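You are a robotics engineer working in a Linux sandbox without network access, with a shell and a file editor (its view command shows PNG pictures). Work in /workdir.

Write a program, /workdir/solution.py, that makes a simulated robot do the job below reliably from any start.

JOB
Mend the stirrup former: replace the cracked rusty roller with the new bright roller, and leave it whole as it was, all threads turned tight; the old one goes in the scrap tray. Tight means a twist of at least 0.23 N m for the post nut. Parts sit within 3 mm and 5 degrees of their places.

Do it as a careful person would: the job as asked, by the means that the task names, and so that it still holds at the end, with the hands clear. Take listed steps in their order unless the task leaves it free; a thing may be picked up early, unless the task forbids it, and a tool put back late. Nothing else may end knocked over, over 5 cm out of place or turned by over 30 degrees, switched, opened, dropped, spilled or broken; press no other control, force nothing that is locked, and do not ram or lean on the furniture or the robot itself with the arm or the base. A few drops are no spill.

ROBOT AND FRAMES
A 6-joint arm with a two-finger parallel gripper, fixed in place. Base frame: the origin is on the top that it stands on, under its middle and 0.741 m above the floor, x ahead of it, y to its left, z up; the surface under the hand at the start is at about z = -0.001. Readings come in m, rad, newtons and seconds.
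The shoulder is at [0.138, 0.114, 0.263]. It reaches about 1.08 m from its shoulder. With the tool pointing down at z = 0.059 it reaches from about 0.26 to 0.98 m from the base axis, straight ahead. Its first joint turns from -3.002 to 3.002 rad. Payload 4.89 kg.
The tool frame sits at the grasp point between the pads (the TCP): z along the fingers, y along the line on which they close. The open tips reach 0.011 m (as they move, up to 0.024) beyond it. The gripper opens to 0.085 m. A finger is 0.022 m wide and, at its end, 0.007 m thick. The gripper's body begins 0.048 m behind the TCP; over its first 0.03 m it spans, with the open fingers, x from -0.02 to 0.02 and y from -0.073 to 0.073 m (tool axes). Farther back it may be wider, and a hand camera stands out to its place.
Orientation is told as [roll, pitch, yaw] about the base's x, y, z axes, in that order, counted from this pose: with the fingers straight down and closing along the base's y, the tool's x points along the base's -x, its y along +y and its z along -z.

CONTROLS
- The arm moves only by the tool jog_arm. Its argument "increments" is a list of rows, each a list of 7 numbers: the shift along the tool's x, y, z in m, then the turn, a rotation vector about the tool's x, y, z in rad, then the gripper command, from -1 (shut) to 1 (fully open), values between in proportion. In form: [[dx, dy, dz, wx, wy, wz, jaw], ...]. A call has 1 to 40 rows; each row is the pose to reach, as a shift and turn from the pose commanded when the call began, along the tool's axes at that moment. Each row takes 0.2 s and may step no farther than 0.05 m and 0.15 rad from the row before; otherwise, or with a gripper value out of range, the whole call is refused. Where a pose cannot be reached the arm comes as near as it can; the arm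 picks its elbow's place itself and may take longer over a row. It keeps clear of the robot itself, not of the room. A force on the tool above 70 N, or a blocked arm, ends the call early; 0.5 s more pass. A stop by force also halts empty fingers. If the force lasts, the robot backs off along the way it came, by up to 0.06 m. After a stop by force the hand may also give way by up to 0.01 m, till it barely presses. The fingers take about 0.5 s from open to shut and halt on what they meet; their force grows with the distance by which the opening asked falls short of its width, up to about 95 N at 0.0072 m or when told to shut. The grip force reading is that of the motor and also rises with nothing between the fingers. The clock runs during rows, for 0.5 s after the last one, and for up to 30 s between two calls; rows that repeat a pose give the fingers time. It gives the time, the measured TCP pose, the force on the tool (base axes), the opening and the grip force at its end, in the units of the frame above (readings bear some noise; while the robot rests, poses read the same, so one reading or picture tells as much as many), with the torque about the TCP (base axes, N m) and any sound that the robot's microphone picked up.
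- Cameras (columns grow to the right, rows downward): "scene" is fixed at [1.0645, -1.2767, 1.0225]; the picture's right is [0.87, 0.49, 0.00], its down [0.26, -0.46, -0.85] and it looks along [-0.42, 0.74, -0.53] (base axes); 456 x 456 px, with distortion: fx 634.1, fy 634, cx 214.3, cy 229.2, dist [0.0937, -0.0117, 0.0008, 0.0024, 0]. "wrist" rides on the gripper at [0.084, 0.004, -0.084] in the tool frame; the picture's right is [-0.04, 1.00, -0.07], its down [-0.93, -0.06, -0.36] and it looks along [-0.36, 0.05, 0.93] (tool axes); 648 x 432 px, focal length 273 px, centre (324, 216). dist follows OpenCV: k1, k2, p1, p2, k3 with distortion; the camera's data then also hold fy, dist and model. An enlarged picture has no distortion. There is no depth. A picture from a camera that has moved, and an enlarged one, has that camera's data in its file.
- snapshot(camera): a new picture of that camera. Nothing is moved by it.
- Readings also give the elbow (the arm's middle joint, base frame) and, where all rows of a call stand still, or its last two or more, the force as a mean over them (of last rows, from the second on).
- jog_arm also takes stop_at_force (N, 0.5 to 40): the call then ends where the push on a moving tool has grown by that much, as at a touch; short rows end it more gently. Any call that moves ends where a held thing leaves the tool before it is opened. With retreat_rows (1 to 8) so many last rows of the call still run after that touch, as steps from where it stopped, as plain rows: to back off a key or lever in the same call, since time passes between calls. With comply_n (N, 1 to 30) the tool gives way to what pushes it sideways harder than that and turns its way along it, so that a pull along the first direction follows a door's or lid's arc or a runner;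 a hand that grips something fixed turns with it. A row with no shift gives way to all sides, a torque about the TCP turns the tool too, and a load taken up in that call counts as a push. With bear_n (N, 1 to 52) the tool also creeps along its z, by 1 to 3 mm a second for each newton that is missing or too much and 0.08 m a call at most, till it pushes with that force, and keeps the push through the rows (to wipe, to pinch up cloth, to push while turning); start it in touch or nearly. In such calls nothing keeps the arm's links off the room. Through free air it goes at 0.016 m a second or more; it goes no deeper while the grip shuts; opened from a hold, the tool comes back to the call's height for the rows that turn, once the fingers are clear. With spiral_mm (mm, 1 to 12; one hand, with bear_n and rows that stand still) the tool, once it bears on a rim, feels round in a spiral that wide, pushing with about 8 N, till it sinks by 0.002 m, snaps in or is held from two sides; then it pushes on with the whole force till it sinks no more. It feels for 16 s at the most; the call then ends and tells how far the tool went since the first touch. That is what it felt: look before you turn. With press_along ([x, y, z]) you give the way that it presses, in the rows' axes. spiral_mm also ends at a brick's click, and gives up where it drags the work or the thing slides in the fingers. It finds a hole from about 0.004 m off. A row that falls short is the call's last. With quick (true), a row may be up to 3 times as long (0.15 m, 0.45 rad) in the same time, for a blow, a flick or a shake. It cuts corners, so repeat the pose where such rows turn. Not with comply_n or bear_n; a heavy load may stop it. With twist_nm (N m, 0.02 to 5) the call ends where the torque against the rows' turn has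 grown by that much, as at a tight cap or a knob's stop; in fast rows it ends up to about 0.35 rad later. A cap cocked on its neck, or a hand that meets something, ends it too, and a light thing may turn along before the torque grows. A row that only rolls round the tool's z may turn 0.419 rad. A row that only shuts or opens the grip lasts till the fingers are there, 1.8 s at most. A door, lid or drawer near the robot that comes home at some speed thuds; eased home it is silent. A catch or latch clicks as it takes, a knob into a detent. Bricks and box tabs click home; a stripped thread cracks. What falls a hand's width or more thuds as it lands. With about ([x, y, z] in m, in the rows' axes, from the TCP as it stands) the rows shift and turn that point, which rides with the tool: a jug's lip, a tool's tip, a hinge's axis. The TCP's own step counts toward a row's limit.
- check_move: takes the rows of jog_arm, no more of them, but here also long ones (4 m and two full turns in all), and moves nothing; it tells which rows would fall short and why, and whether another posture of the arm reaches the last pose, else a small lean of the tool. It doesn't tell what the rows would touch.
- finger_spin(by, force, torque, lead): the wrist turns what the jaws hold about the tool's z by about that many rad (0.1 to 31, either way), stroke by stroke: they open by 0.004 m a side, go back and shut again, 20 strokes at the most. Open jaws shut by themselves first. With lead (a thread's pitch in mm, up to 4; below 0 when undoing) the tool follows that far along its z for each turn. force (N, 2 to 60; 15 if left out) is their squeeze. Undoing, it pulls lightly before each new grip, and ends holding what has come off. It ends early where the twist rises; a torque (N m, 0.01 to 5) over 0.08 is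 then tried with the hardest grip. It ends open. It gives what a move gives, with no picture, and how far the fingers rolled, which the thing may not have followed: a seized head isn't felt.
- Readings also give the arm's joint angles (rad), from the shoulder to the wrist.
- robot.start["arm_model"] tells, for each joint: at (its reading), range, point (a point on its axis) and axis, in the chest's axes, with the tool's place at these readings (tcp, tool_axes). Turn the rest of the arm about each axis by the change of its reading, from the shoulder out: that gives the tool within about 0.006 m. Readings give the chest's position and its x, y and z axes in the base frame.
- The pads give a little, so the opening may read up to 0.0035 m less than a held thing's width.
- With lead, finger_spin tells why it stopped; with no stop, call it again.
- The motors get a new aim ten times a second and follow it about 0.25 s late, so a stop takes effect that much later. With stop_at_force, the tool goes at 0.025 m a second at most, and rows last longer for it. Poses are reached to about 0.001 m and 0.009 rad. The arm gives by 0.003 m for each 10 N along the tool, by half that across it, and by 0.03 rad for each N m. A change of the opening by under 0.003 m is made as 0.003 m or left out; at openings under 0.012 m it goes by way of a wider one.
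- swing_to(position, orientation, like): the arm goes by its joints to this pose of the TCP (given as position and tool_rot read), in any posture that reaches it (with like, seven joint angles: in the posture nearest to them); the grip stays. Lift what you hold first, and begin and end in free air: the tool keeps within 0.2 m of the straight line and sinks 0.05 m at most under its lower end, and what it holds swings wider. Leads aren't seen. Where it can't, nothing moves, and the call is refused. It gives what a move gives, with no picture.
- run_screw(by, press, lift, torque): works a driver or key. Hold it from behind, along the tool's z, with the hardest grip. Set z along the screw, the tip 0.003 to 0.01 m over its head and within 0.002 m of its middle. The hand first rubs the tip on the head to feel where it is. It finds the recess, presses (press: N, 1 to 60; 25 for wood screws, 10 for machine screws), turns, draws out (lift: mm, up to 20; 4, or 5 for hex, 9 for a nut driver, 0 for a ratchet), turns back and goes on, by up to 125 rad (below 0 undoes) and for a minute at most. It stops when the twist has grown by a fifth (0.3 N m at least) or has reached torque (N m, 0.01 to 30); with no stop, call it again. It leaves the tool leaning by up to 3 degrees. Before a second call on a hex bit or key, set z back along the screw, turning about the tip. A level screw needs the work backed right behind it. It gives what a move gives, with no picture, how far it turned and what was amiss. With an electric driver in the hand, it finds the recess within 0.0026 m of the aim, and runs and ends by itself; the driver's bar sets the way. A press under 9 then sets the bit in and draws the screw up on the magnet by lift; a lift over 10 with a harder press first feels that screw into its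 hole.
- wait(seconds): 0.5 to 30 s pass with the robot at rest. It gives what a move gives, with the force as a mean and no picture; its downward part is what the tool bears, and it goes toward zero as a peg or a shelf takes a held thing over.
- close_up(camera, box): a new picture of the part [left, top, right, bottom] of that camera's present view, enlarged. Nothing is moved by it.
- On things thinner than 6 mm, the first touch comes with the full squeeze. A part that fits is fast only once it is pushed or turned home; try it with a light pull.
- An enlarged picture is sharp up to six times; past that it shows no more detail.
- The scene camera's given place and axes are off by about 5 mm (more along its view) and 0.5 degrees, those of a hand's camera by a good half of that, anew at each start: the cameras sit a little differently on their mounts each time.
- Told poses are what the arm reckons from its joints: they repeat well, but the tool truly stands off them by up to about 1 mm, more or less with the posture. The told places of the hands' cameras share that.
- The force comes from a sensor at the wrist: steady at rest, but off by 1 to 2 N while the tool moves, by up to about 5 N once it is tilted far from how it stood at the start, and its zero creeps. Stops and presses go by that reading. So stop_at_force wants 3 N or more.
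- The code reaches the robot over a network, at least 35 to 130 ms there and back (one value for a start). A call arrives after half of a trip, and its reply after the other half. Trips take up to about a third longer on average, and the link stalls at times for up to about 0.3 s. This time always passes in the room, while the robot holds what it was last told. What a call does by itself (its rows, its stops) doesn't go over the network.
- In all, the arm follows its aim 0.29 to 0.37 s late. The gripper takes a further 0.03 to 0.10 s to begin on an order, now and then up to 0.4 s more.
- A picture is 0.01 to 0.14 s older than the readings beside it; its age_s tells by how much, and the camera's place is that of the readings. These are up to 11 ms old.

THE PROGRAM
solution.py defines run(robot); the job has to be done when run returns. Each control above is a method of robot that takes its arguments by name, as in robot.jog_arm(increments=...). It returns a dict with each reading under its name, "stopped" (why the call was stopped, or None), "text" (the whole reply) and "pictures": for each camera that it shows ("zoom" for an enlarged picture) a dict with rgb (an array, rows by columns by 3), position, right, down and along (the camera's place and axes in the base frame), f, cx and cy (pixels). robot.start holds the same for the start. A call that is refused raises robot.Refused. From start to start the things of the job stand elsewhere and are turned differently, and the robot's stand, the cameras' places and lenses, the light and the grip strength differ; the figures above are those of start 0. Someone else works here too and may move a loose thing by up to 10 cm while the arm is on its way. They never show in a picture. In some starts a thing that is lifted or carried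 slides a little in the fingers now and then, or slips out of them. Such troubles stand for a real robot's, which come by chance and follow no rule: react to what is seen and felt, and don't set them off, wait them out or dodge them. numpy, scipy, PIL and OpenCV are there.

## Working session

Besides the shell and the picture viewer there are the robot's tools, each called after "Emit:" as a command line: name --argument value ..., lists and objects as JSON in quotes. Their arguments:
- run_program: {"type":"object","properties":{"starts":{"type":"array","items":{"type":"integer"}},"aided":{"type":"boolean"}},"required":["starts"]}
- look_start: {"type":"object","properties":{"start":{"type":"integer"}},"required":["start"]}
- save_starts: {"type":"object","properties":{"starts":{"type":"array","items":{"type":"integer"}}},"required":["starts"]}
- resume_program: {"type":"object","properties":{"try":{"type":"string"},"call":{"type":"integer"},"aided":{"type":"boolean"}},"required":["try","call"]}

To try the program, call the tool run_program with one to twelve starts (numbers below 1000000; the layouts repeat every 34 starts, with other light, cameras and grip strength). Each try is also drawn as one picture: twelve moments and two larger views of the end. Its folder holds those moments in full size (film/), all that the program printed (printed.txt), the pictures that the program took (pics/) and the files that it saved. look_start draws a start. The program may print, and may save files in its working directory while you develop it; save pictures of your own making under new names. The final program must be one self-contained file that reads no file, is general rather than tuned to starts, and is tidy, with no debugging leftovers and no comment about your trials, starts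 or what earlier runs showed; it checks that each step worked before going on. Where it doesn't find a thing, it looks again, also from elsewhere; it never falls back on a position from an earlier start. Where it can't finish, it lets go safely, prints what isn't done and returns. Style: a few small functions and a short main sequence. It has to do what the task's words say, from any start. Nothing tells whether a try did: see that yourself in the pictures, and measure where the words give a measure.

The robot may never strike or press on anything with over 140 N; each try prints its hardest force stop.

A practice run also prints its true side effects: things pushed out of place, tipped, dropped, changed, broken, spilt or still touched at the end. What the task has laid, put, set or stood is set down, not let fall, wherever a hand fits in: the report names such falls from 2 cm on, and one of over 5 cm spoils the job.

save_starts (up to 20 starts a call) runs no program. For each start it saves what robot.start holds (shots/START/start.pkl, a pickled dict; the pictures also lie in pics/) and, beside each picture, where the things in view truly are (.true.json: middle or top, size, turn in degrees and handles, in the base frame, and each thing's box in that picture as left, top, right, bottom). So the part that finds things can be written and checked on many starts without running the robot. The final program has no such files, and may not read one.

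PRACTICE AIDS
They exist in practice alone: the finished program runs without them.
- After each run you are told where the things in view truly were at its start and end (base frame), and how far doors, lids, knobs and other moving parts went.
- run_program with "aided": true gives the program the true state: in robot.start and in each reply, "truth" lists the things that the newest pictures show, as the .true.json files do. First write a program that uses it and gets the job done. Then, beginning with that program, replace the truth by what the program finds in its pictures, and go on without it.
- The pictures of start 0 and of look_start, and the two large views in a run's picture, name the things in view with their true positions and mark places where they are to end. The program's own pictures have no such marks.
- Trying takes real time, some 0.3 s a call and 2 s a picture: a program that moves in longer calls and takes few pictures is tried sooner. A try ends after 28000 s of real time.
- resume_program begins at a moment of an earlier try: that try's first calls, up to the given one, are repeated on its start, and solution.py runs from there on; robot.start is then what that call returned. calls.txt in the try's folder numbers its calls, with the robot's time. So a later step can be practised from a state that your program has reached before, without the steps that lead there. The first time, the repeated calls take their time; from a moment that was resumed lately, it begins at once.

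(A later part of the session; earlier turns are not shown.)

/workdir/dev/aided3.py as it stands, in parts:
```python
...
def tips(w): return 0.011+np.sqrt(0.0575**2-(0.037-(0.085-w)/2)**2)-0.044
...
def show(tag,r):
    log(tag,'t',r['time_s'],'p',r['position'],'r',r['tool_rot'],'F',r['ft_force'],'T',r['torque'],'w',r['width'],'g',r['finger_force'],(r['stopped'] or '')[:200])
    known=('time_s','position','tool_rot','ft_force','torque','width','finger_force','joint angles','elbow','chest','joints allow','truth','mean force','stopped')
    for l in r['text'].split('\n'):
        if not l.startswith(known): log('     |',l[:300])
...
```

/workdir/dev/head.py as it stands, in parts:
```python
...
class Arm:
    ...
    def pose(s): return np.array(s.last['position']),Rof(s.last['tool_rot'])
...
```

Emit:
run_program --starts '[5,42,76,12,13,16,22,23,28,31]' --aided true

```text
start 5: the program ran to its end; ended at 60 s after 51 calls; force stops 0; side effects: mend nut is still touched; picture: runs/012_start5/film.png
truly, at the start (base frame, m): bright roller middle [0.366, -0.353, 0.01], turned 81.0 degrees; brass collar middle [0.346, -0.587, 0.054], turned 96.0 degrees; post nut middle [0.346, -0.587, 0.064], turned 96.0 degrees; cracked rusty roller middle [0.346, -0.587, 0.032], turned 96.0 degrees; mend tray top [0.501, -0.349, -0.002], turned 107.0 degrees; scrap tray middle [0.501, -0.349, 0.012], turned 107.0 degrees; stirrup former lever middle [0.332, -0.68, 0.013], turned to 0.0 degrees (shut 0.0, open 100.0); combination spanner middle [0.228, -0.293, 0.013], turned 79.0 degrees; leaflet middle [0.018, -0.614, 0.127], turned 90.0 degrees
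truly, at the end (base frame, m): bright roller middle [0.366, -0.353, 0.01], turned 81.0 degrees; brass collar middle [0.346, -0.587, 0.054], turned 96.0 degrees; post nut middle [0.346, -0.587, 0.064], turned 112.0 degrees; cracked rusty roller middle [0.346, -0.587, 0.032], turned 96.0 degrees; mend tray top [0.501, -0.349, -0.002], turned 107.0 degrees; stirrup former lever middle [0.332, -0.68, 0.013], turned to 0.0 degrees (shut 0.0, open 100.0); scrap tray middle [0.501, -0.349, 0.012], turned 107.0 degrees; leaflet middle [0.018, -0.614, 0.127], turned 90.0 degrees; combination spanner middle [0.228, -0.293, 0.013], turned 79.0 degrees
truly, parts that move: stirrup former lever turns from 0 (shut) to 100 (open) degrees: 0 at the start, 0 to 0 on the way, 0 at the end

start 42: the program ran to its end; ended at 60 s after 51 calls; force stops 0; side effects: mend nut is still touched; picture: runs/012_start42/film.png
truly, at the start (base frame, m): bright roller middle [0.403, -0.288, 0.013], turned 131.0 degrees; brass collar middle [0.343, -0.076, 0.057], turned -49.0 degrees; post nut middle [0.343, -0.076, 0.067], turned -49.0 degrees; cracked rusty roller middle [0.343, -0.076, 0.034], turned -49.0 degrees; mend tray top [0.528, -0.339, 0.001], turned -49.0 degrees; combination spanner middle [0.587, -0.234, 0.016], turned -48.0 degrees; scrap tray middle [0.528, -0.339, 0.014], turned -49.0 degrees; leaflet middle [0.675, -0.014, 0.13], turned -37.0 degrees; stirrup former lever middle [0.3, 0.008, 0.016], turned to 0.0 degrees (shut 0.0, open 100.0)
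truly, at the end (base frame, m): bright roller middle [0.403, -0.288, 0.013], turned 131.0 degrees; brass collar middle [0.343, -0.076, 0.057], turned -49.0 degrees; post nut middle [0.343, -0.076, 0.067], turned -49.0 degrees; cracked rusty roller middle [0.343, -0.076, 0.034], turned -49.0 degrees; mend tray top [0.528, -0.339, 0.001], turned -49.0 degrees; stirrup former lever middle [0.3, 0.008, 0.016], turned to 0.0 degrees (shut 0.0, open 100.0); combination spanner middle [0.587, -0.234, 0.016], turned -48.0 degrees; scrap tray middle [0.528, -0.339, 0.014], turned -49.0 degrees; leaflet middle [0.675, -0.014, 0.13], turned -37.0 degrees
truly, parts that move: stirrup former lever turns from 0 (shut) to 100 (open) degrees: 0 at the start, 0 to 0 on the way, 0 at the end

start 76: the program ran to its end; ended at 58 s after 51 calls; force stops 0; side effects: mend nut is still touched; picture: runs/012_start76/film.png
truly, at the start (base frame, m): bright roller middle [0.403, -0.288, 0.013], turned 131.0 degrees; brass collar middle [0.343, -0.076, 0.057], turned -49.0 degrees; post nut middle [0.343, -0.076, 0.067], turned -49.0 degrees; cracked rusty roller middle [0.343, -0.076, 0.034], turned -49.0 degrees; mend tray top [0.528, -0.339, 0.001], turned -49.0 degrees; leaflet middle [0.675, -0.014, 0.13], turned -37.0 degrees; stirrup former lever middle [0.3, 0.008, 0.016], turned to 0.0 degrees (shut 0.0, open 100.0); combination spanner middle [0.587, -0.234, 0.016], turned -48.0 degrees
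truly, at the end (base frame, m): bright roller middle [0.403, -0.288, 0.013], turned 131.0 degrees; brass collar middle [0.342, -0.076, 0.057], turned -49.0 degrees; post nut middle [0.343, -0.076, 0.067], turned -33.0 degrees; cracked rusty roller middle [0.343, -0.076, 0.034], turned -49.0 degrees; mend tray top [0.528, -0.339, 0.001], turned -49.0 degrees; stirrup former lever middle [0.3, 0.008, 0.016], turned to 0.0 degrees (shut 0.0, open 100.0); combination spanner middle [0.587, -0.234, 0.016], turned -48.0 degrees; leaflet middle [0.675, -0.014, 0.13], turned -37.0 degrees; scrap tray middle [0.528, -0.339, 0.014], turned -49.0 degrees
truly, parts that move: stirrup former lever turns from 0 (shut) to 100 (open) degrees: 0 at the start, 0 to 0 on the way, 0 at the end

start 12: the program ran to its end; ended at 61 s after 51 calls; force stops 0; side effects: mend nut is still touched; picture: runs/012_start12/film.png
truly, at the start (base frame, m): bright roller middle [0.586, -0.223, 0.013], turned -108.0 degrees; brass collar middle [0.43, -0.063, 0.057], turned -50.0 degrees; post nut middle [0.43, -0.063, 0.067], turned -50.0 degrees; cracked rusty roller middle [0.43, -0.063, 0.035], turned -50.0 degrees; mend tray top [0.486, -0.345, 0.001], turned -64.0 degrees; scrap tray middle [0.486, -0.345, 0.015], turned -64.0 degrees
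truly, at the end (base frame, m): bright roller middle [0.586, -0.223, 0.013], turned -108.0 degrees; brass collar middle [0.43, -0.063, 0.057], turned -50.0 degrees; post nut middle [0.43, -0.063, 0.067], turned -48.0 degrees; cracked rusty roller middle [0.43, -0.063, 0.035], turned -50.0 degrees; mend tray top [0.486, -0.345, 0.001], turned -64.0 degrees; stirrup former lever middle [0.389, 0.021, 0.016], turned to 0.0 degrees (shut 0.0, open 100.0); leaflet middle [0.725, 0.0, 0.13], turned -52.0 degrees; scrap tray middle [0.486, -0.345, 0.015], turned -64.0 degrees; combination spanner middle [0.674, -0.212, 0.016], turned -45.0 degrees
truly, parts that move: stirrup former lever turns from 0 (shut) to 100 (open) degrees: 0 at the start, 0 to 0 on the way, 0 at the end

start 13: the program ran to its end; ended at 63 s after 51 calls; force stops 0; side effects: mend nut is still touched; picture: runs/012_start13/film.png
truly, at the start (base frame, m): bright roller middle [0.479, -0.299, 0.014], turned -25.0 degrees; brass collar middle [0.431, -0.053, 0.058], turned -45.0 degrees; post nut middle [0.431, -0.053, 0.068], turned -45.0 degrees; cracked rusty roller middle [0.431, -0.053, 0.036], turned -45.0 degrees; mend tray top [0.622, -0.33, 0.002], turned -84.0 degrees
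truly, at the end (base frame, m): bright roller middle [0.535, -0.236, 0.014], turned -25.0 degrees; brass collar middle [0.431, -0.053, 0.058], turned -45.0 degrees; post nut middle [0.431, -0.053, 0.068], turned -29.0 degrees; cracked rusty roller middle [0.431, -0.053, 0.036], turned -45.0 degrees; mend tray top [0.622, -0.33, 0.002], turned -84.0 degrees; stirrup former lever middle [0.382, 0.027, 0.017], turned to 0.0 degrees (shut 0.0, open 100.0); combination spanner middle [0.686, -0.193, 0.017], turned -44.0 degrees; leaflet middle [0.767, 0.01, 0.131], turned -46.0 degrees; scrap tray middle [0.622, -0.33, 0.016], turned -84.0 degrees
truly, parts that move: stirrup former lever turns from 0 (shut) to 100 (open) degrees: 0 at the start, 0 to 0 on the way, 0 at the end

start 16: the program ran to its end; ended at 59 s after 51 calls; force stops 0; side effects: mend nut is still touched; picture: runs/012_start16/film.png
truly, at the start (base frame, m): bright roller middle [0.289, -0.169, 0.01], turned 81.0 degrees; brass collar middle [0.357, -0.025, 0.054], turned -48.0 degrees; post nut middle [0.357, -0.025, 0.064], turned -48.0 degrees; cracked rusty roller middle [0.357, -0.025, 0.032], turned -48.0 degrees; mend tray top [0.407, -0.257, -0.002], turned -21.0 degrees; leaflet middle [0.628, 0.174, 0.127], turned -50.0 degrees; stirrup former lever middle [0.313, 0.057, 0.013], turned to 0.0 degrees (shut 0.0, open 100.0)
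truly, at the end (base frame, m): bright roller middle [0.289, -0.169, 0.01], turned 81.0 degrees; brass collar middle [0.357, -0.025, 0.054], turned -48.0 degrees; post nut middle [0.357, -0.025, 0.064], turned -32.0 degrees; cracked rusty roller middle [0.357, -0.025, 0.032], turned -48.0 degrees; mend tray top [0.407, -0.257, -0.002], turned -21.0 degrees; stirrup former lever middle [0.313, 0.057, 0.013], turned to 0.0 degrees (shut 0.0, open 100.0); scrap tray middle [0.407, -0.257, 0.012], turned -21.0 degrees; combination spanner middle [0.605, -0.202, 0.013], turned -68.0 degrees; leaflet middle [0.628, 0.174, 0.127], turned -50.0 degrees
truly, parts that move: stirrup former lever turns from 0 (shut) to 100 (open) degrees: 0 at the start, 0 to 0 on the way, 0 at the end

start 22: the program ran to its end; ended at 58 s after 51 calls; force stops 0; side effects: mend nut is still touched; picture: runs/012_start22/film.png
truly, at the start (base frame, m): bright roller middle [0.138, -0.56, 0.014], turned -80.0 degrees; brass collar middle [0.293, -0.37, 0.058], turned -89.0 degrees; post nut middle [0.293, -0.37, 0.068], turned -89.0 degrees; cracked rusty roller middle [0.293, -0.37, 0.036], turned -89.0 degrees; mend tray top [0.235, -0.691, 0.002], turned -133.0 degrees; scrap tray middle [0.235, -0.691, 0.016], turned -133.0 degrees; combination spanner middle [0.379, -0.648, 0.017], turned -88.0 degrees
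truly, at the end (base frame, m): bright roller middle [0.138, -0.56, 0.014], turned -80.0 degrees; brass collar middle [0.293, -0.37, 0.058], turned -88.0 degrees; post nut middle [0.293, -0.37, 0.068], turned -72.0 degrees; cracked rusty roller middle [0.293, -0.37, 0.036], turned -89.0 degrees; mend tray top [0.235, -0.691, 0.002], turned -133.0 degrees; stirrup former lever middle [0.313, -0.279, 0.017], turned to 0.0 degrees (shut 0.0, open 100.0); combination spanner middle [0.379, -0.648, 0.017], turned -88.0 degrees; scrap tray middle [0.235, -0.691, 0.016], turned -133.0 degrees; leaflet middle [0.638, -0.547, 0.131], turned -89.0 degrees
truly, parts that move: stirrup former lever turns from 0 (shut) to 100 (open) degrees: 0 at the start, 0 to 0 on the way, 0 at the end

start 23: the program ran to its end; ended at 59 s after 51 calls; force stops 0; side effects: mend nut is still touched; picture: runs/012_start23/film.png
truly, at the start (base frame, m): bright roller middle [0.511, -0.461, 0.008], turned -39.0 degrees; brass collar middle [0.364, -0.566, 0.052], turned 95.0 degrees; post nut middle [0.364, -0.566, 0.062], turned 95.0 degrees; cracked rusty roller middle [0.364, -0.566, 0.029], turned 95.0 degrees; mend tray top [0.368, -0.354, -0.004], turned 82.0 degrees; leaflet middle [0.123, -0.53, 0.124], turned 90.0 degrees; stirrup former lever middle [0.349, -0.659, 0.011], turned to 0.0 degrees (shut 0.0, open 100.0)
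truly, at the end (base frame, m): bright roller middle [0.511, -0.461, 0.008], turned -39.0 degrees; brass collar middle [0.364, -0.566, 0.052], turned 95.0 degrees; post nut middle [0.364, -0.566, 0.062], turned 95.0 degrees; cracked rusty roller middle [0.364, -0.566, 0.029], turned 95.0 degrees; mend tray top [0.368, -0.354, -0.004], turned 82.0 degrees; stirrup former lever middle [0.349, -0.659, 0.011], turned to 0.0 degrees (shut 0.0, open 100.0); scrap tray middle [0.368, -0.354, 0.009], turned 82.0 degrees; leaflet middle [0.123, -0.53, 0.124], turned 90.0 degrees; combination spanner middle [0.268, -0.305, 0.011], turned 85.0 degrees
truly, parts that move: stirrup former lever turns from 0 (shut) to 100 (open) degrees: 0 at the start, 0 to 0 on the way, 0 at the end

start 28: the program ran to its end; ended at 57 s after 51 calls; force stops 0; side effects: mend nut is still touched; picture: runs/012_start28/film.png
truly, at the start (base frame, m): bright roller middle [0.078, 0.674, 0.007], turned 117.0 degrees; brass collar middle [0.229, 0.605, 0.051], turned -135.0 degrees; post nut middle [0.229, 0.605, 0.061], turned -135.0 degrees; cracked rusty roller middle [0.229, 0.605, 0.029], turned -135.0 degrees; mend tray top [0.003, 0.594, -0.005], turned 144.0 degrees; leaflet middle [0.362, 0.352, 0.124], turned -132.0 degrees
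truly, at the end (base frame, m): bright roller middle [0.128, 0.759, 0.007], turned 117.0 degrees; brass collar middle [0.229, 0.605, 0.051], turned -134.0 degrees; post nut middle [0.229, 0.605, 0.061], turned -119.0 degrees; cracked rusty roller middle [0.229, 0.605, 0.029], turned -135.0 degrees; mend tray top [0.003, 0.594, -0.005], turned 144.0 degrees; stirrup former lever middle [0.31, 0.653, 0.01], turned to 0.0 degrees (shut 0.0, open 100.0); scrap tray middle [0.003, 0.594, 0.009], turned 144.0 degrees; leaflet middle [0.362, 0.352, 0.124], turned -132.0 degrees; combination spanner middle [0.087, 0.35, 0.01], turned -135.0 degrees
truly, parts that move: stirrup former lever turns from 0 (shut) to 100 (open) degrees: 0 at the start, 0 to 0 on the way, 0 at the end

start 31: the program ran to its end; ended at 62 s after 51 calls; force stops 0; side effects: mend nut is still touched; picture: runs/012_start31/film.png
truly, at the start (base frame, m): bright roller middle [0.46, -0.176, 0.009], turned 108.0 degrees; brass collar middle [0.466, -0.022, 0.053], turned -42.0 degrees; post nut middle [0.466, -0.022, 0.063], turned -42.0 degrees; cracked rusty roller middle [0.466, -0.022, 0.031], turned -42.0 degrees; mend tray top [0.62, -0.218, -0.003], turned -51.0 degrees; scrap tray middle [0.62, -0.218, 0.011], turned -51.0 degrees; combination spanner middle [0.729, -0.148, 0.012], turned -41.0 degrees
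truly, at the end (base frame, m): bright roller middle [0.46, -0.176, 0.009], turned 108.0 degrees; brass collar middle [0.466, -0.022, 0.053], turned -41.0 degrees; post nut middle [0.466, -0.022, 0.063], turned -26.0 degrees; cracked rusty roller middle [0.466, -0.022, 0.031], turned -42.0 degrees; mend tray top [0.62, -0.218, -0.003], turned -51.0 degrees; stirrup former lever middle [0.413, 0.055, 0.012], turned to 0.0 degrees (shut 0.0, open 100.0); scrap tray middle [0.62, -0.218, 0.011], turned -51.0 degrees; combination spanner middle [0.729, -0.148, 0.012], turned -41.0 degrees; leaflet middle [0.836, 0.03, 0.126], turned -26.0 degrees
truly, parts that move: stirrup former lever turns from 0 (shut) to 100 (open) degrees: 0 at the start, 0 to 0 on the way, 0 at the end
```

```bash
cd /workdir; N=$(ls runs | tail -1 | cut -c1-3); for d in runs/${N}_*; do echo $d $(grep EVENT $d/log.txt | cut -c7-250 | tr -d ','); done
cat > dev/ds.py <<'E'
import pickle,glob,cv2,numpy as np
def load(pat):
    out={}
    for f in sorted(glob.glob(f'runs/{pat}/data.pkl')):
        out[f.split('/')[1]]=pickle.load(open(f,'rb'))
    return out
def pic(e):
    p=dict(e['pic']); p['rgb']=cv2.imdecode(p.pop('png'),1); return p
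def tile(ims,cols,out='dev/t.png',scale=1,labels=None):
    h=max(i.shape[0] for i in ims); w=max(i.shape[1] for i in ims); T=[]
    for k,i in enumerate(ims):
        t=np.zeros((h,w,3),np.uint8); t[:i.shape[0],:i.shape[1]]=i[:,:,::-1] if i.ndim==3 else i[:,:,None]
        t=cv2.resize(t,None,fx=scale,fy=scale,interpolation=cv2.INTER_AREA)
        if labels: cv2.putText(t,str(labels[k]),(3,13),0,0.45,(0,255,255),1)
        T.append(t)
    while len(T)%cols: T.append(np.zeros_like(T[0]))
    cv2.imwrite(out,np.vstack([np.hstack(T[i:i+cols]) for i in range(0,len(T),cols)]))
E
python3 - <<E
import sys; sys.path.insert(0,'dev'); from ds import *
D=load('${N}_*'); ims=[];L=[]
for k in list(D)[:10:3]:
    for e in D[k]:
        if e['tag'] in('spanner','ring','jaw'): ims.append(pic(e)['rgb']); L.append(k)
tile(ims,3,labels=L,scale=0.8)
E
```

```text
runs/012_start12 grip 72.5 w 0.0189 turned 2.0 [0.12 0.48 0.6 0.68 0.8 0.69 0.82 0.89 0.86 0.85 0.88 0.82 0.79 0.67 0.75 0.79 0.75 0.79 0.79 0.74 0.68 0.66 0.68 0.64]
runs/012_start13 grip 54.8 w 0.0167 turned 16.0 [0.11 0.13 0.32 0.31 0.29 0.27 0.24 0.2 0.18 0.11 0.16 0.12 -0.08 0.11 -0.02 -0.05 0.09 -0.0 -0.0 0.07 0.06 0.03 0.06 0.05]
runs/012_start16 grip 58.1 w 0.0171 turned 16.0 [0.08 0.35 0.77 0.61 0.56 0.8 0.49 0.72 0.35 0.37 0.71 0.45 0.61 0.13 -0.05 0.1 0.01 -0.02 0.04 -0.02 -0.08 0.06 -0.07 0.02]
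runs/012_start22 grip 56.0 w 0.0168 turned 16.0 [0.12 0.13 0.07 0.1 0.02 0.17 0.2 0.14 0.18 0.16 0.16 0.08 -0.08 0.11 -0.01 -0.0 0.06 0.05 0.09 0.07 0.08 -0.01 -0.0 0.03]
runs/012_start23 grip 29.7 w 0.0186 turned 0.0 [0.22 0.35 0.34 0.33 0.39 0.39 0.41 0.37 0.39 0.34 0.36 0.34 0.33 0.32 0.33 0.31 0.31 0.32 0.3 0.31 0.27 0.26 0.3 0.26]
runs/012_start28 grip 66.5 w 0.0173 turned 15.0 [0.26 0.69 0.63 0.68 0.64 0.74 0.62 0.75 0.69 0.7 0.74 0.15 0.13 0.11 0.1 0.07 0.06 0.06 0.06 0.05 0.05 0.07 0.05 0.04]
runs/012_start31 grip 96.3 w 0.0168 turned 15.0 [0.26 0.46 0.6 0.79 0.57 0.83 0.8 0.65 0.44 0.79 0.77 0.15 0.01 0.02 -0.01 -0.02 0.01 0.11 0.11 0.08 -0.04 0.04 0.06 0.04]
runs/012_start42 grip 34.3 w 0.0186 turned 0.0 [0.11 0.35 0.34 0.33 0.44 0.47 0.47 0.44 0.48 0.31 0.43 0.4 0.43 0.34 0.42 0.35 0.35 0.39 0.36 0.36 0.35 0.34 0.32 0.32]
runs/012_start5 grip 35.7 w 0.0167 turned 16.0 [0.12 0.17 0.31 0.28 0.23 0.25 0.2 0.19 0.15 0.14 0.16 0.11 0.15 0.11 0.13 0.07 0.11 0.09 0.09 0.09 0.07 0.04 0.06 0.04]
runs/012_start76 grip 59.0 w 0.0168 turned 16.0 [0.31 0.14 0.26 0.12 0.25 0.17 0.13 0.2 0.06 0.07 0.03 -0.0 -0.05 0.1 -0.02 0.07 -0.03 0.08 -0.0 0.04 0.02 -0.01 -0.0 0.05]
```

View /workdir/dev/t.png

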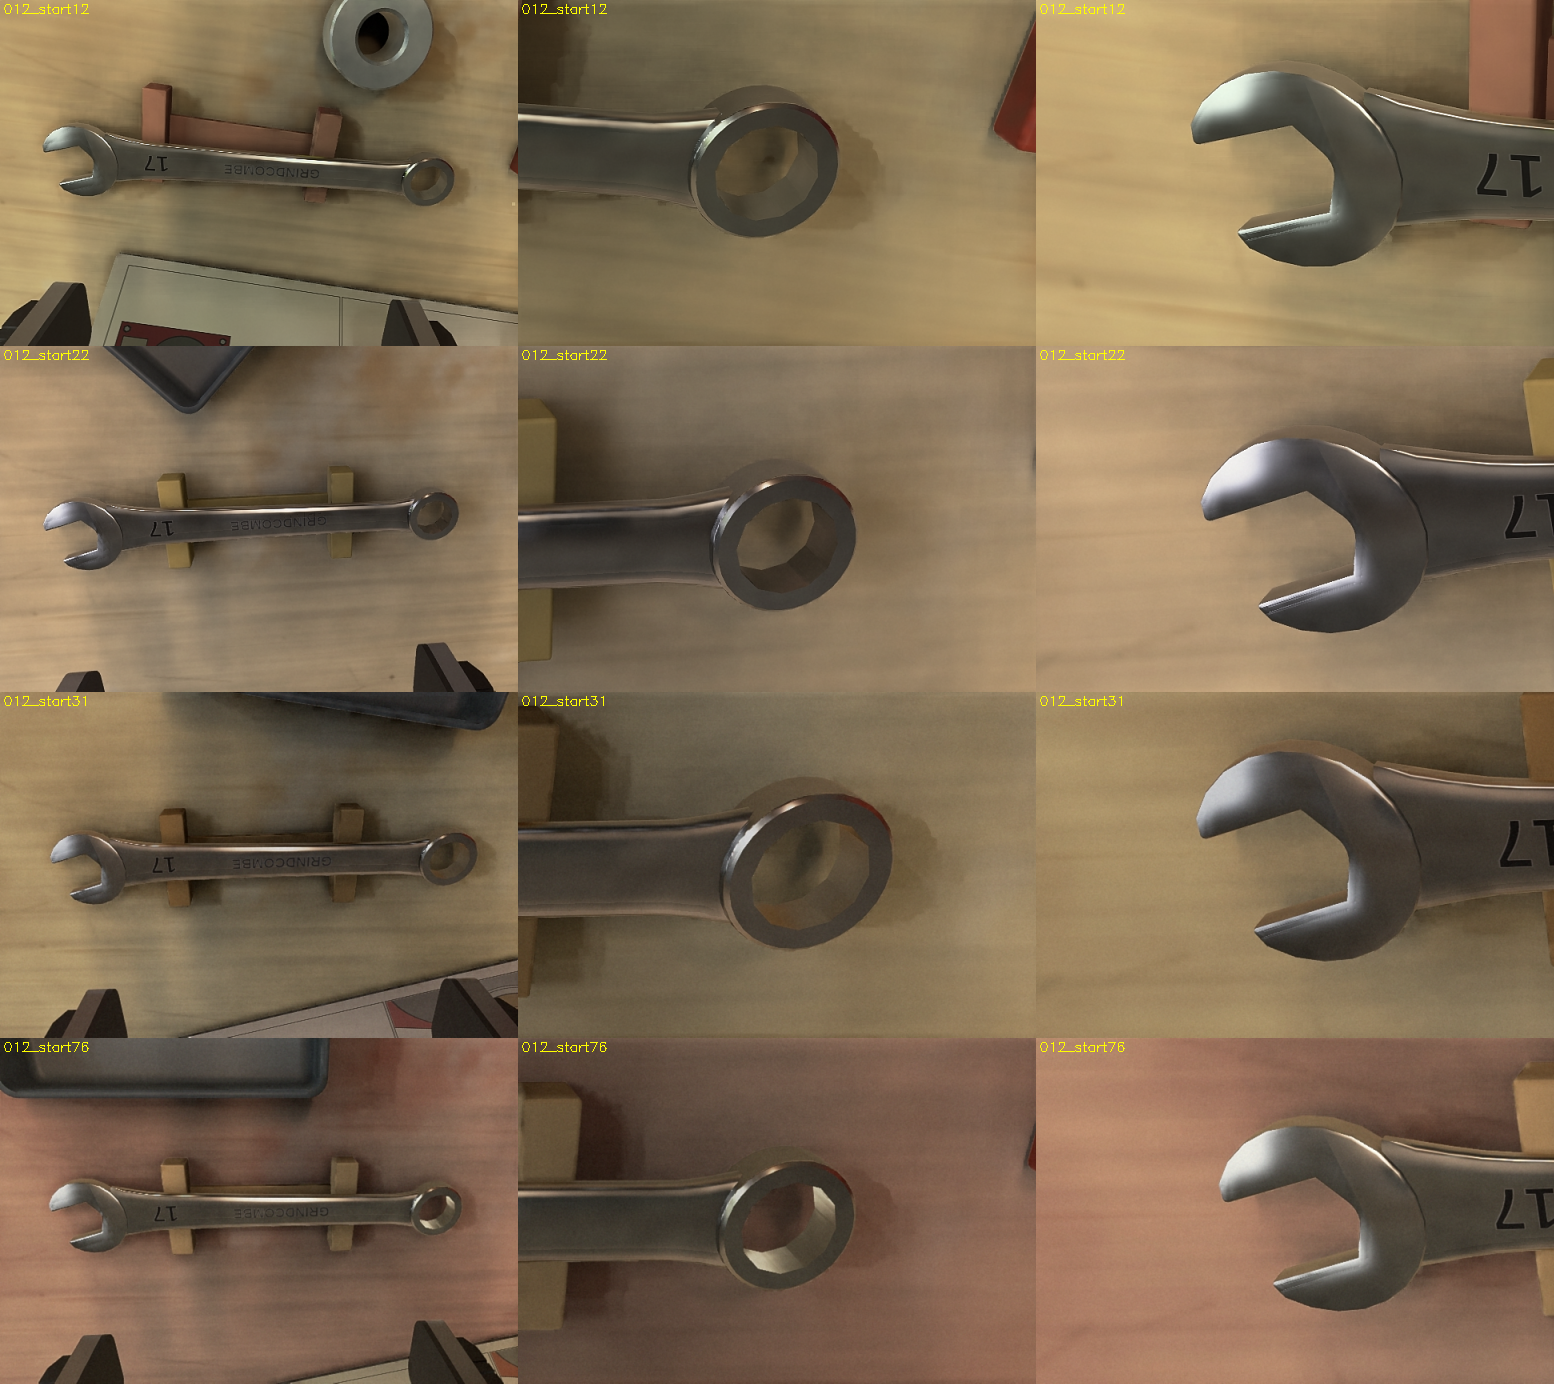

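```bash
cd /workdir
cat > dev/vision.py <<'E'
import cv2
import numpy as np
from scipy.spatial.transform import Rotation

X, Y, Z = np.eye(3)


def turn(angle, axis=Z):
    """Rotation matrix (or a stack of them) about an axis."""
    return Rotation.from_rotvec(np.multiply.outer(angle, axis)).as_matrix()


def wrap(angle, period=2 * np.pi):
    return (angle + period / 2) % period - period / 2


def heading(vector):
    return np.arctan2(vector[1], vector[0])


def circle(radius, sides=36, at=(0, 0), phase=0.0):
    angle = phase + np.arange(sides) * 2 * np.pi / sides
    return np.c_[np.cos(angle), np.sin(angle)] * radius + at


def box(x0, x1, y0, y1):
    return np.array([[x0, y0], [x1, y0], [x1, y1], [x0, y1]])


def rim(outline, z, facing=1, walled=False, gap=0.003):
    """Edge samples along a closed outline: rows of point, tangent, two face normals, smooth flag."""
    rows = []
    for a, b in zip(outline, np.roll(outline, -1, 0)):
        length = np.linalg.norm(b - a)
        along = np.r_[(b - a) / length, 0]
        wall = np.cross(along, Z) if walled else facing * Z
        count = max(1, round(length / gap))
        rows += [np.r_[a + (b - a) * (k + 0.5) / count, z, along, facing * Z, wall, 0] for k in range(count)]
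    return np.array(rows)


def prism(outline, low, high, gap=0.003):
    """Edge samples of an upright prism; a many-sided one shows only its outline."""
    sides = np.roll(outline, -1, 0) - outline
    normals = np.c_[sides[:, 1], -sides[:, 0], np.zeros(len(sides))]
    count = max(1, round((high - low) / gap))
    upright = [np.r_[corner, low + (high - low) * (k + 0.5) / count, Z, n0, n1, len(outline) > 8]
               for corner, n0, n1 in zip(outline, np.roll(normals, 1, 0), normals) for k in range(count)]
    return np.vstack([rim(outline, high, 1, True, gap), rim(outline, low, -1, True, gap), upright])


def sleeve(radius, bore, height, chamfer):
    """Edge samples of a chamfered round part with a bore, about its middle."""
    top = height / 2
    faces = [rim(circle(r, n), side * z, side, gap=1) for side in (1, -1)
             for r, z, n in ((radius - chamfer, top, 36), (bore + chamfer, top, 18), (bore, top - chamfer, 18))]
    return np.vstack([prism(circle(radius), chamfer - top, top - chamfer, 0.004), *faces])


def edge_field(rgb, sigma=1.0):
    """Edges as a two-channel field: the doubled gradient angle, scaled by local contrast."""
    image = cv2.GaussianBlur(np.sqrt(rgb.astype(np.float32) + 4), (0, 0), sigma)
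    gx, gy = cv2.Sobel(image, -1, 1, 0), cv2.Sobel(image, -1, 0, 1)
    field = np.dstack([(gx * gx - gy * gy).sum(2), 2 * (gx * gy).sum(2)])
    size = np.sqrt(np.linalg.norm(field, axis=2)) + 1e-6
    floor = 2 * np.median(size) + 0.3
    peak = cv2.dilate(size, np.ones((5, 5), np.uint8))
    return field / (size * (peak + floor))[..., None]


def sample(image, uv):
    flat = uv.reshape(-1, uv.shape[-2], 2).astype(np.float32)
    return cv2.remap(image, flat, None, cv2.INTER_LINEAR).reshape(*uv.shape[:-1], -1)


def visible(edges, eye):
    """Which edge samples face the eye, given in the model's own frame."""
    sight = eye[..., None, :] - edges[:, :3]
    one, other = (sight * edges[:, 6:9]).sum(-1) > 0, (sight * edges[:, 9:12]).sum(-1) > 0
    return np.where(edges[:, 12] > 0, one ^ other, one | other)


class View:
    """A picture with its camera, corrected by a shift and a turn in the camera's own axes."""

    def __init__(self, picture, mount=np.zeros(6)):
        self.picture, self.rgb = picture, picture["rgb"]
        axes = np.array([picture[k] for k in ("right", "down", "along")])
        self.eye = picture["position"] + mount[:3] @ axes
        self.axes = Rotation.from_rotvec(mount[3:]).as_matrix() @ axes
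        self.fields = {}

    def project(self, points):
        pic = self.picture
        local = (points - self.eye) @ self.axes.T
        depth = np.maximum(local[..., 2], 1e-3)
        x, y = np.clip(local[..., 0] / depth, -2, 2), np.clip(local[..., 1] / depth, -2, 2)
        if "dist" in pic:
            k1, k2, p1, p2, k3 = pic["dist"]
            r2 = np.minimum(x * x + y * y, 1.0)
            gain = 1 + r2 * (k1 + r2 * (k2 + r2 * k3))
            x, y = (x * gain + 2 * p1 * x * y + p2 * (r2 + 2 * x * x),
                    y * gain + 2 * p2 * x * y + p1 * (r2 + 2 * y * y))
        return np.stack([pic["f"] * x + pic["cx"], pic.get("fy", pic["f"]) * y + pic["cy"]], -1) - 0.5

    def pixel_size(self, point):
        return (point - self.eye) @ self.axes[2] / self.picture["f"]

    def from_above(self, middle, half, cell):
        """The level plane through middle as a map: its image, where it is in view, and its points."""
        steps = np.arange(-round(half / cell), round(half / cell) + 1) * cell
        points = middle + steps[None, :, None] * X + steps[:, None, None] * Y
        uv = self.project(points).astype(np.float32)
        blur = max(0.3, 0.4 * cell / self.pixel_size(middle))
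        image = cv2.remap(cv2.GaussianBlur(self.rgb, (0, 0), blur), uv, None, cv2.INTER_LINEAR,
                          borderMode=cv2.BORDER_REPLICATE)
        return image, ((uv >= 1) & (uv <= np.array(self.rgb.shape[1::-1]) - 2)).all(-1), points

    def field(self, blur):
        if blur not in self.fields:
            self.fields[blur] = cv2.GaussianBlur(self.field(0), (0, 0), blur) if blur else edge_field(self.rgb, 1.2)
        return self.fields[blur]

    def match(self, edges, places, axes, blur=0):
        """How well the model's edges lie on the picture's, for each of many poses."""
        shown = visible(edges, np.einsum("nji,nj->ni", axes, self.eye - places))
        used = shown.any(0)
        edges, shown = edges[used], shown[:, used]
        points = places[:, None] + edges[:, :3] @ axes.transpose(0, 2, 1)
        uv = self.project(points)
        du, dv = np.moveaxis(self.project(points + 1e-4 * edges[:, 3:6] @ axes.transpose(0, 2, 1)) - uv, -1, 0)
        found = sample(self.field(blur), uv)
        agree = (found[..., 0] * (dv * dv - du * du) - found[..., 1] * 2 * du * dv) / (du * du + dv * dv + 1e-12)
        return (agree * shown).sum(1) / shown.sum(1)


def fit(views, edges, place, axes, moves, tolerance):
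    """Improve a pose. Each row of moves is a free shift and turn; the search starts tolerance (m) wide."""
    rng = np.random.default_rng(0)
    moves = np.array(moves, float)
    mean, spread = np.zeros(len(moves)), np.eye(len(moves))
    pixel = min(view.pixel_size(place) for view in views)

    def poses(amounts):
        steps = amounts @ moves
        return place + steps[:, :3], Rotation.from_rotvec(steps[:, 3:]).as_matrix() @ axes

    while True:
        blurs = [round(0.6 * tolerance / view.pixel_size(place), 1) if tolerance > 1.5 * pixel else 0 for view in views]
        for _ in range(4):
            amounts = mean + rng.standard_normal((150, len(moves))) @ np.linalg.cholesky(spread).T
            amounts[0] = mean
            scores = sum(view.match(edges, *poses(amounts), blur) for view, blur in zip(views, blurs))
            best = amounts[np.argsort(-scores)[:20]]
            spread = 0.35 * spread + 0.65 * (best - mean).T @ (best - mean) / len(best)
            mean = best.mean(0)
        if tolerance <= 1.5 * pixel:
            break
        tolerance /= 2.5
    places, turned = poses(mean[None])
    return places[0], turned[0], float(np.mean([view.match(edges, places, turned) for view in views]))


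def propose(view, edges, middle, half, orientations, cell, count=3):
    """Search a level square about middle for the model in the given orientations; best poses first."""
    top = max((edges[:, :3] @ axes[2]).max() for axes in orientations)
    plane = middle + top * Z
    image, inside, points = view.from_above(plane, half + np.abs(edges[:, :3]).max(), cell)
    field = cv2.GaussianBlur(edge_field(image, 0.7), (0, 0), 0.7) * inside[..., None].astype(np.float32)

    def cast(spots):
        sight = spots - view.eye
        return (view.eye + sight * (plane[2] - view.eye[2]) / sight[:, 2:] - plane)[:, :2] / cell

    maps = []
    for axes in orientations:
        shown = edges[visible(edges, (view.eye - middle) @ axes)]
        spots = middle + shown[:, :3] @ axes.T
        at = cast(spots)
        du, dv = (cast(spots + 1e-4 * shown[:, 3:6] @ axes.T) - at).T
        reach = int(np.abs(at).max()) + 2
        kernel = np.zeros((2 * reach + 1, 2 * reach + 1, 2), np.float32)
        cells = np.round(at).astype(int) + reach
        np.add.at(kernel, (cells[:, 1], cells[:, 0]),
                  np.c_[dv * dv - du * du, -2 * du * dv] / (du * du + dv * dv + 1e-12)[:, None] / len(shown))
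        maps.append(sum(cv2.filter2D(field[..., k], -1, kernel[..., k], borderType=cv2.BORDER_CONSTANT) for k in (0, 1)))
    best, which = np.max(maps, 0), np.argmax(maps, 0)
    best[np.abs(points - plane).max(-1) > half] = -1
    found = []
    for _ in range(count):
        at = np.unravel_index(best.argmax(), best.shape)
        found.append((points[at] - top * Z, orientations[which[at]], float(best[at])))
        best[np.linalg.norm(points - points[at], axis=-1) < 8 * cell] = -1
    return found


def shifts(size, *directions):
    return [np.r_[size * d, 0, 0, 0] for d in directions]


def turns(size, *directions):
    return [np.r_[0, 0, 0, size * d] for d in directions]


HEXAGON = circle(0.017 / np.sqrt(3), 6, phase=np.pi / 6)
NUT_EDGES = np.vstack([prism(HEXAGON, -0.004, 0.004, 0.0015),
                       *[rim(circle(0.005, 18), side * 0.004, side) for side in (1, -1)]])
E
cat > dev/t_cal.py <<'E'
import sys,time; sys.path.insert(0,'dev')
from ds import *; from vision import *
from scipy.optimize import least_squares
np.set_printoptions(precision=2,suppress=True,linewidth=200)
def calib(E,verbose=False):
    T=E[0]['truth']; T={**T,**[e for e in E if e['tag']=='cal'][0]['truth']}
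    c=np.array(T['post nut']['centre']); obs=[]
    for e in E:
        if e['tag'] in('cal','cal_hi'):
            v=View(pic(e))
            p,R,s=propose(v,NUT_EDGES,c,0.012,turn(np.radians(np.arange(0,60,10))),0.0005,1)[0]
            sight=(p-v.eye)/np.linalg.norm(p-v.eye)
            p,R,s2=fit([v],NUT_EDGES,p,R,shifts(0.0005,X,Y)+shifts(0.003,sight)+turns(0.06,Z),0.0006)
            obs.append((v.picture,p,R,s,s2))
    def res(x):
        r=[]
        for pc,p,R,_,_ in obs:
            v0=View(pc); v=View(pc,x[:6]); a=v0.axes@(p-v0.eye); b=v.axes@(x[6:]-v.eye)
            r+=[*((a[:2]/a[2]-b[:2]/b[2])*a[2]/0.0001),(a[2]-b[2])/0.002]
        return np.r_[r,x[:3]/0.003,x[3:6]/0.005]
    o=least_squares(res,np.r_[np.zeros(6),c],x_scale=0.001)
    x=o.x.copy(); v=View(obs[0][0]); dz=c[2]-x[8]; x[:3]+=v.axes@Z*dz; x[8]=c[2]
    if verbose: print('s',np.array([[b[3],b[4]] for b in obs]).ravel(),'yaw',np.array([np.degrees(wrap(heading(b[2][:,0])-np.radians(T['post nut']['yaw']),np.pi/3)) for b in obs]),'mnt',o.x[:6]*1e3,'err',(o.x[6:]-c)*1e3,'res %.2f'%(np.abs(o.fun[:12].reshape(4,3)[:,:2]).max()*0.1),'dep %.1f'%(o.fun[2:12:3].mean()*2))
    return x[:6],x[6:],T
if __name__=='__main__':
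    D={**load('009_*'),**load('010_*'),**load('012_*')}; out={}
    for k,E in D.items():
        t=time.time(); print(k[4:],end=' '); out[k]=calib(E,True)
    print(time.time()-t); pickle.dump(out,open('dev/cal.pkl','wb'))
E
python3 dev/t_cal.py
```

```text
start1 s [0.48 0.63 0.49 0.68 0.43 0.64 0.52 0.74] yaw [0.66 0.27 0.42 0.25] mnt [ 4.68 -1.37 -0.55 -1.9  -2.23 -0.06] err [ 0.65  0.79 -0.75] res 0.01 dep -0.0
start14 s [0.45 0.62 0.48 0.72 0.51 0.78 0.47 0.68] yaw [2.08 0.32 0.43 0.34] mnt [ 0.72  1.3   0.59 -2.89 -1.54 -0.57] err [ 0.45 -0.06 -0.01] res 0.06 dep -0.4
start26 s [0.42 0.6  0.46 0.64 0.43 0.58 0.47 0.72] yaw [ 0.43 -0.32 -0.14  0.17] mnt [ 1.73  2.59  1.66 -1.38  5.26  3.15] err [ 0.1  -0.01  0.16] res 0.13 dep -0.5
start3 s [0.41 0.6  0.41 0.66 0.46 0.71 0.45 0.64] yaw [ 0.83 -0.46 -0.5  -0.11] mnt [ 2.78  1.22 -0.03 -3.48 -0.23  0.9 ] err [ 0.35 -0.33 -1.18] res 0.07 dep -0.4
start5 s [0.42 0.62 0.42 0.75 0.43 0.74 0.42 0.69] yaw [-0.02 -0.74 -0.3  -0.92] mnt [-2.25  0.97  0.1  -3.38  1.28  0.11] err [-0.26 -0.31  2.72] res 0.15 dep -0.4
start9 s [0.43 0.6  0.44 0.67 0.48 0.73 0.44 0.64] yaw [-0.13 -0.06  0.07 -0.32] mnt [ 0.45  0.25 -0.19 -0.95 -7.36 -4.02] err [0.18 0.11 0.18] res 0.04 dep -0.1
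start1 s [0.48 0.63 0.49 0.68 0.43 0.64 0.52 0.74] yaw [0.66 0.27 0.42 0.25] mnt [ 4.68 -1.37 -0.55 -1.9  -2.23 -0.06] err [ 0.65  0.79 -0.75] res 0.01 dep -0.0
start10 s [0.48 0.65 0.51 0.71 0.42 0.64 0.52 0.77] yaw [ 0.47  0.   -0.19  0.09] mnt [-1.64 -1.31  0.5  -4.07  1.49  0.14] err [ 0.21 -0.5  -0.91] res 0.17 dep -0.4
start11 s [0.43 0.59 0.48 0.67 0.51 0.72 0.49 0.66] yaw [ 0.58 -0.39 -0.43 -0.68] mnt [ 0.21  1.07  0.31 -2.33 -0.65 -0.58] err [0.29 0.28 0.62] res 0.13 dep -0.4
start14 s [0.45 0.61 0.49 0.72 0.51 0.78 0.48 0.69] yaw [1.97 0.44 0.32 0.27] mnt [ 1.04  1.07  0.65 -1.03 -0.33  0.13] err [0.33 0.09 0.14] res 0.04 dep -0.2
start2 s [0.46 0.66 0.48 0.68 0.45 0.65 0.5  0.76] yaw [-0.36 -0.43 -0.7  -0.38] mnt [ 1.79  2.61  1.14 -1.21  2.57  2.02] err [0.22 1.08 1.69] res 0.12 dep -0.4
start4 s [0.45 0.6  0.45 0.68 0.39 0.62 0.46 0.72] yaw [ 0.16 -0.14 -0.24 -0.35] mnt [-0.55  2.38  1.93 -1.45  4.17  1.3 ] err [ 0.46 -0.74  2.13] res 0.13 dep -0.5
start5 s [0.43 0.64 0.42 0.75 0.43 0.74 0.42 0.68] yaw [-0.31 -0.79 -0.3  -0.65] mnt [-2.09  0.88  0.15 -3.34  1.62  0.43] err [-0.32 -0.34  2.4 ] res 0.07 dep -0.5
start6 s [0.4  0.63 0.39 0.72 0.35 0.64 0.34 0.73] yaw [-0.01  0.15 -0.24  0.14] mnt [-0.63  5.46  3.1  -4.55  0.13  0.04] err [0.31 0.28 8.48] res 0.07 dep -1.0
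start7 s [0.44 0.63 0.47 0.7  0.46 0.71 0.49 0.76] yaw [ 0.33 -0.39 -0.14 -0.03] mnt [  2.69  -1.6   -0.36 -10.96   4.68   1.93] err [ 0.05 -0.36  0.7 ] res 0.05 dep -0.9
start8 s [0.43 0.61 0.49 0.69 0.47 0.65 0.49 0.74] yaw [-1.45  0.47  0.33  0.37] mnt [-2.13 -0.6  -0.03 -6.44  2.26  0.93] err [-0.68  1.18  0.81] res 0.17 dep -0.6
start12 s [0.46 0.66 0.48 0.71 0.45 0.7  0.47 0.76] yaw [1.45 0.33 0.47 0.52] mnt [ 2.41 -0.31 -0.25 -0.99 -2.3  -0.59] err [ 0.61 -0.28 -3.88] res 0.09 dep -0.0
start13 s [0.44 0.64 0.45 0.66 0.43 0.63 0.44 0.69] yaw [0.82 0.21 0.38 0.35] mnt [ 1.15 -0.55 -0.11 -8.11 -2.36 -0.46] err [-0.38  0.42  0.6 ] res 0.10 dep -0.7
start16 s [0.45 0.64 0.43 0.65 0.41 0.62 0.49 0.76] yaw [ 0.58 -0.15 -0.11  0.13] mnt [ 1.15  1.17 -0.21 -1.3  -0.21  0.13] err [-0.39  0.03  3.62] res 0.08 dep -0.2
start22 s [0.46 0.67 0.49 0.71 0.43 0.66 0.51 0.76] yaw [1.5  0.32 0.31 0.43] mnt [-0.43 -2.47 -0.63 -2.18 -2.78 -1.42] err [-0.37 -0.35 -1.52] res 0.20 dep -0.0
start23 s [0.42 0.62 0.44 0.74 0.47 0.69 0.49 0.66] yaw [-0.03 -0.45 -0.25 -0.4 ] mnt [-0.91 -2.29 -1.43 -5.57  2.8   0.66] err [-0.43 -0.23 -0.26] res 0.11 dep -0.3
start28 s [0.39 0.57 0.42 0.68 0.49 0.68 0.44 0.6 ] yaw [-0.65 -0.71 -0.53 -0.91] mnt [ 1.71 -1.27 -0.7  -5.43  1.64  1.04] err [ 0.46 -0.31 -0.94] res 0.16 dep -0.4
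start31 s [0.44 0.62 0.46 0.66 0.46 0.67 0.49 0.72] yaw [0.67 0.12 0.14 0.11] mnt [-1.38  2.32  1.4  -0.45 -1.11 -1.08] err [ 0.6  -0.26  3.99] res 0.02 dep -0.3
start42 s [0.4  0.61 0.4  0.66 0.33 0.62 0.42 0.75] yaw [ 0.89  0.11 -0.06 -0.05] mnt [ 2.66  3.53  1.73 -9.7  -0.54  0.31] err [-0.47 -0.19  5.47] res 0.09 dep -1.3
start5 s [0.44 0.64 0.42 0.76 0.44 0.74 0.47 0.73] yaw [ 0.12 -0.79 -0.62 -0.91] mnt [-1.82  0.84  0.01 -2.73  3.11  0.82] err [-0.22 -0.18  2.48] res 0.06 dep -0.3
start76 s [0.45 0.62 0.49 0.67 0.42 0.61 0.49 0.74] yaw [0.58 0.01 0.41 0.2 ] mnt [-1.01 -1.87 -1.28 -1.27 -0.88 -0.73] err [-0.66  0.16 -2.51] res 0.06 dep 0.1
0.24426960945129395
```

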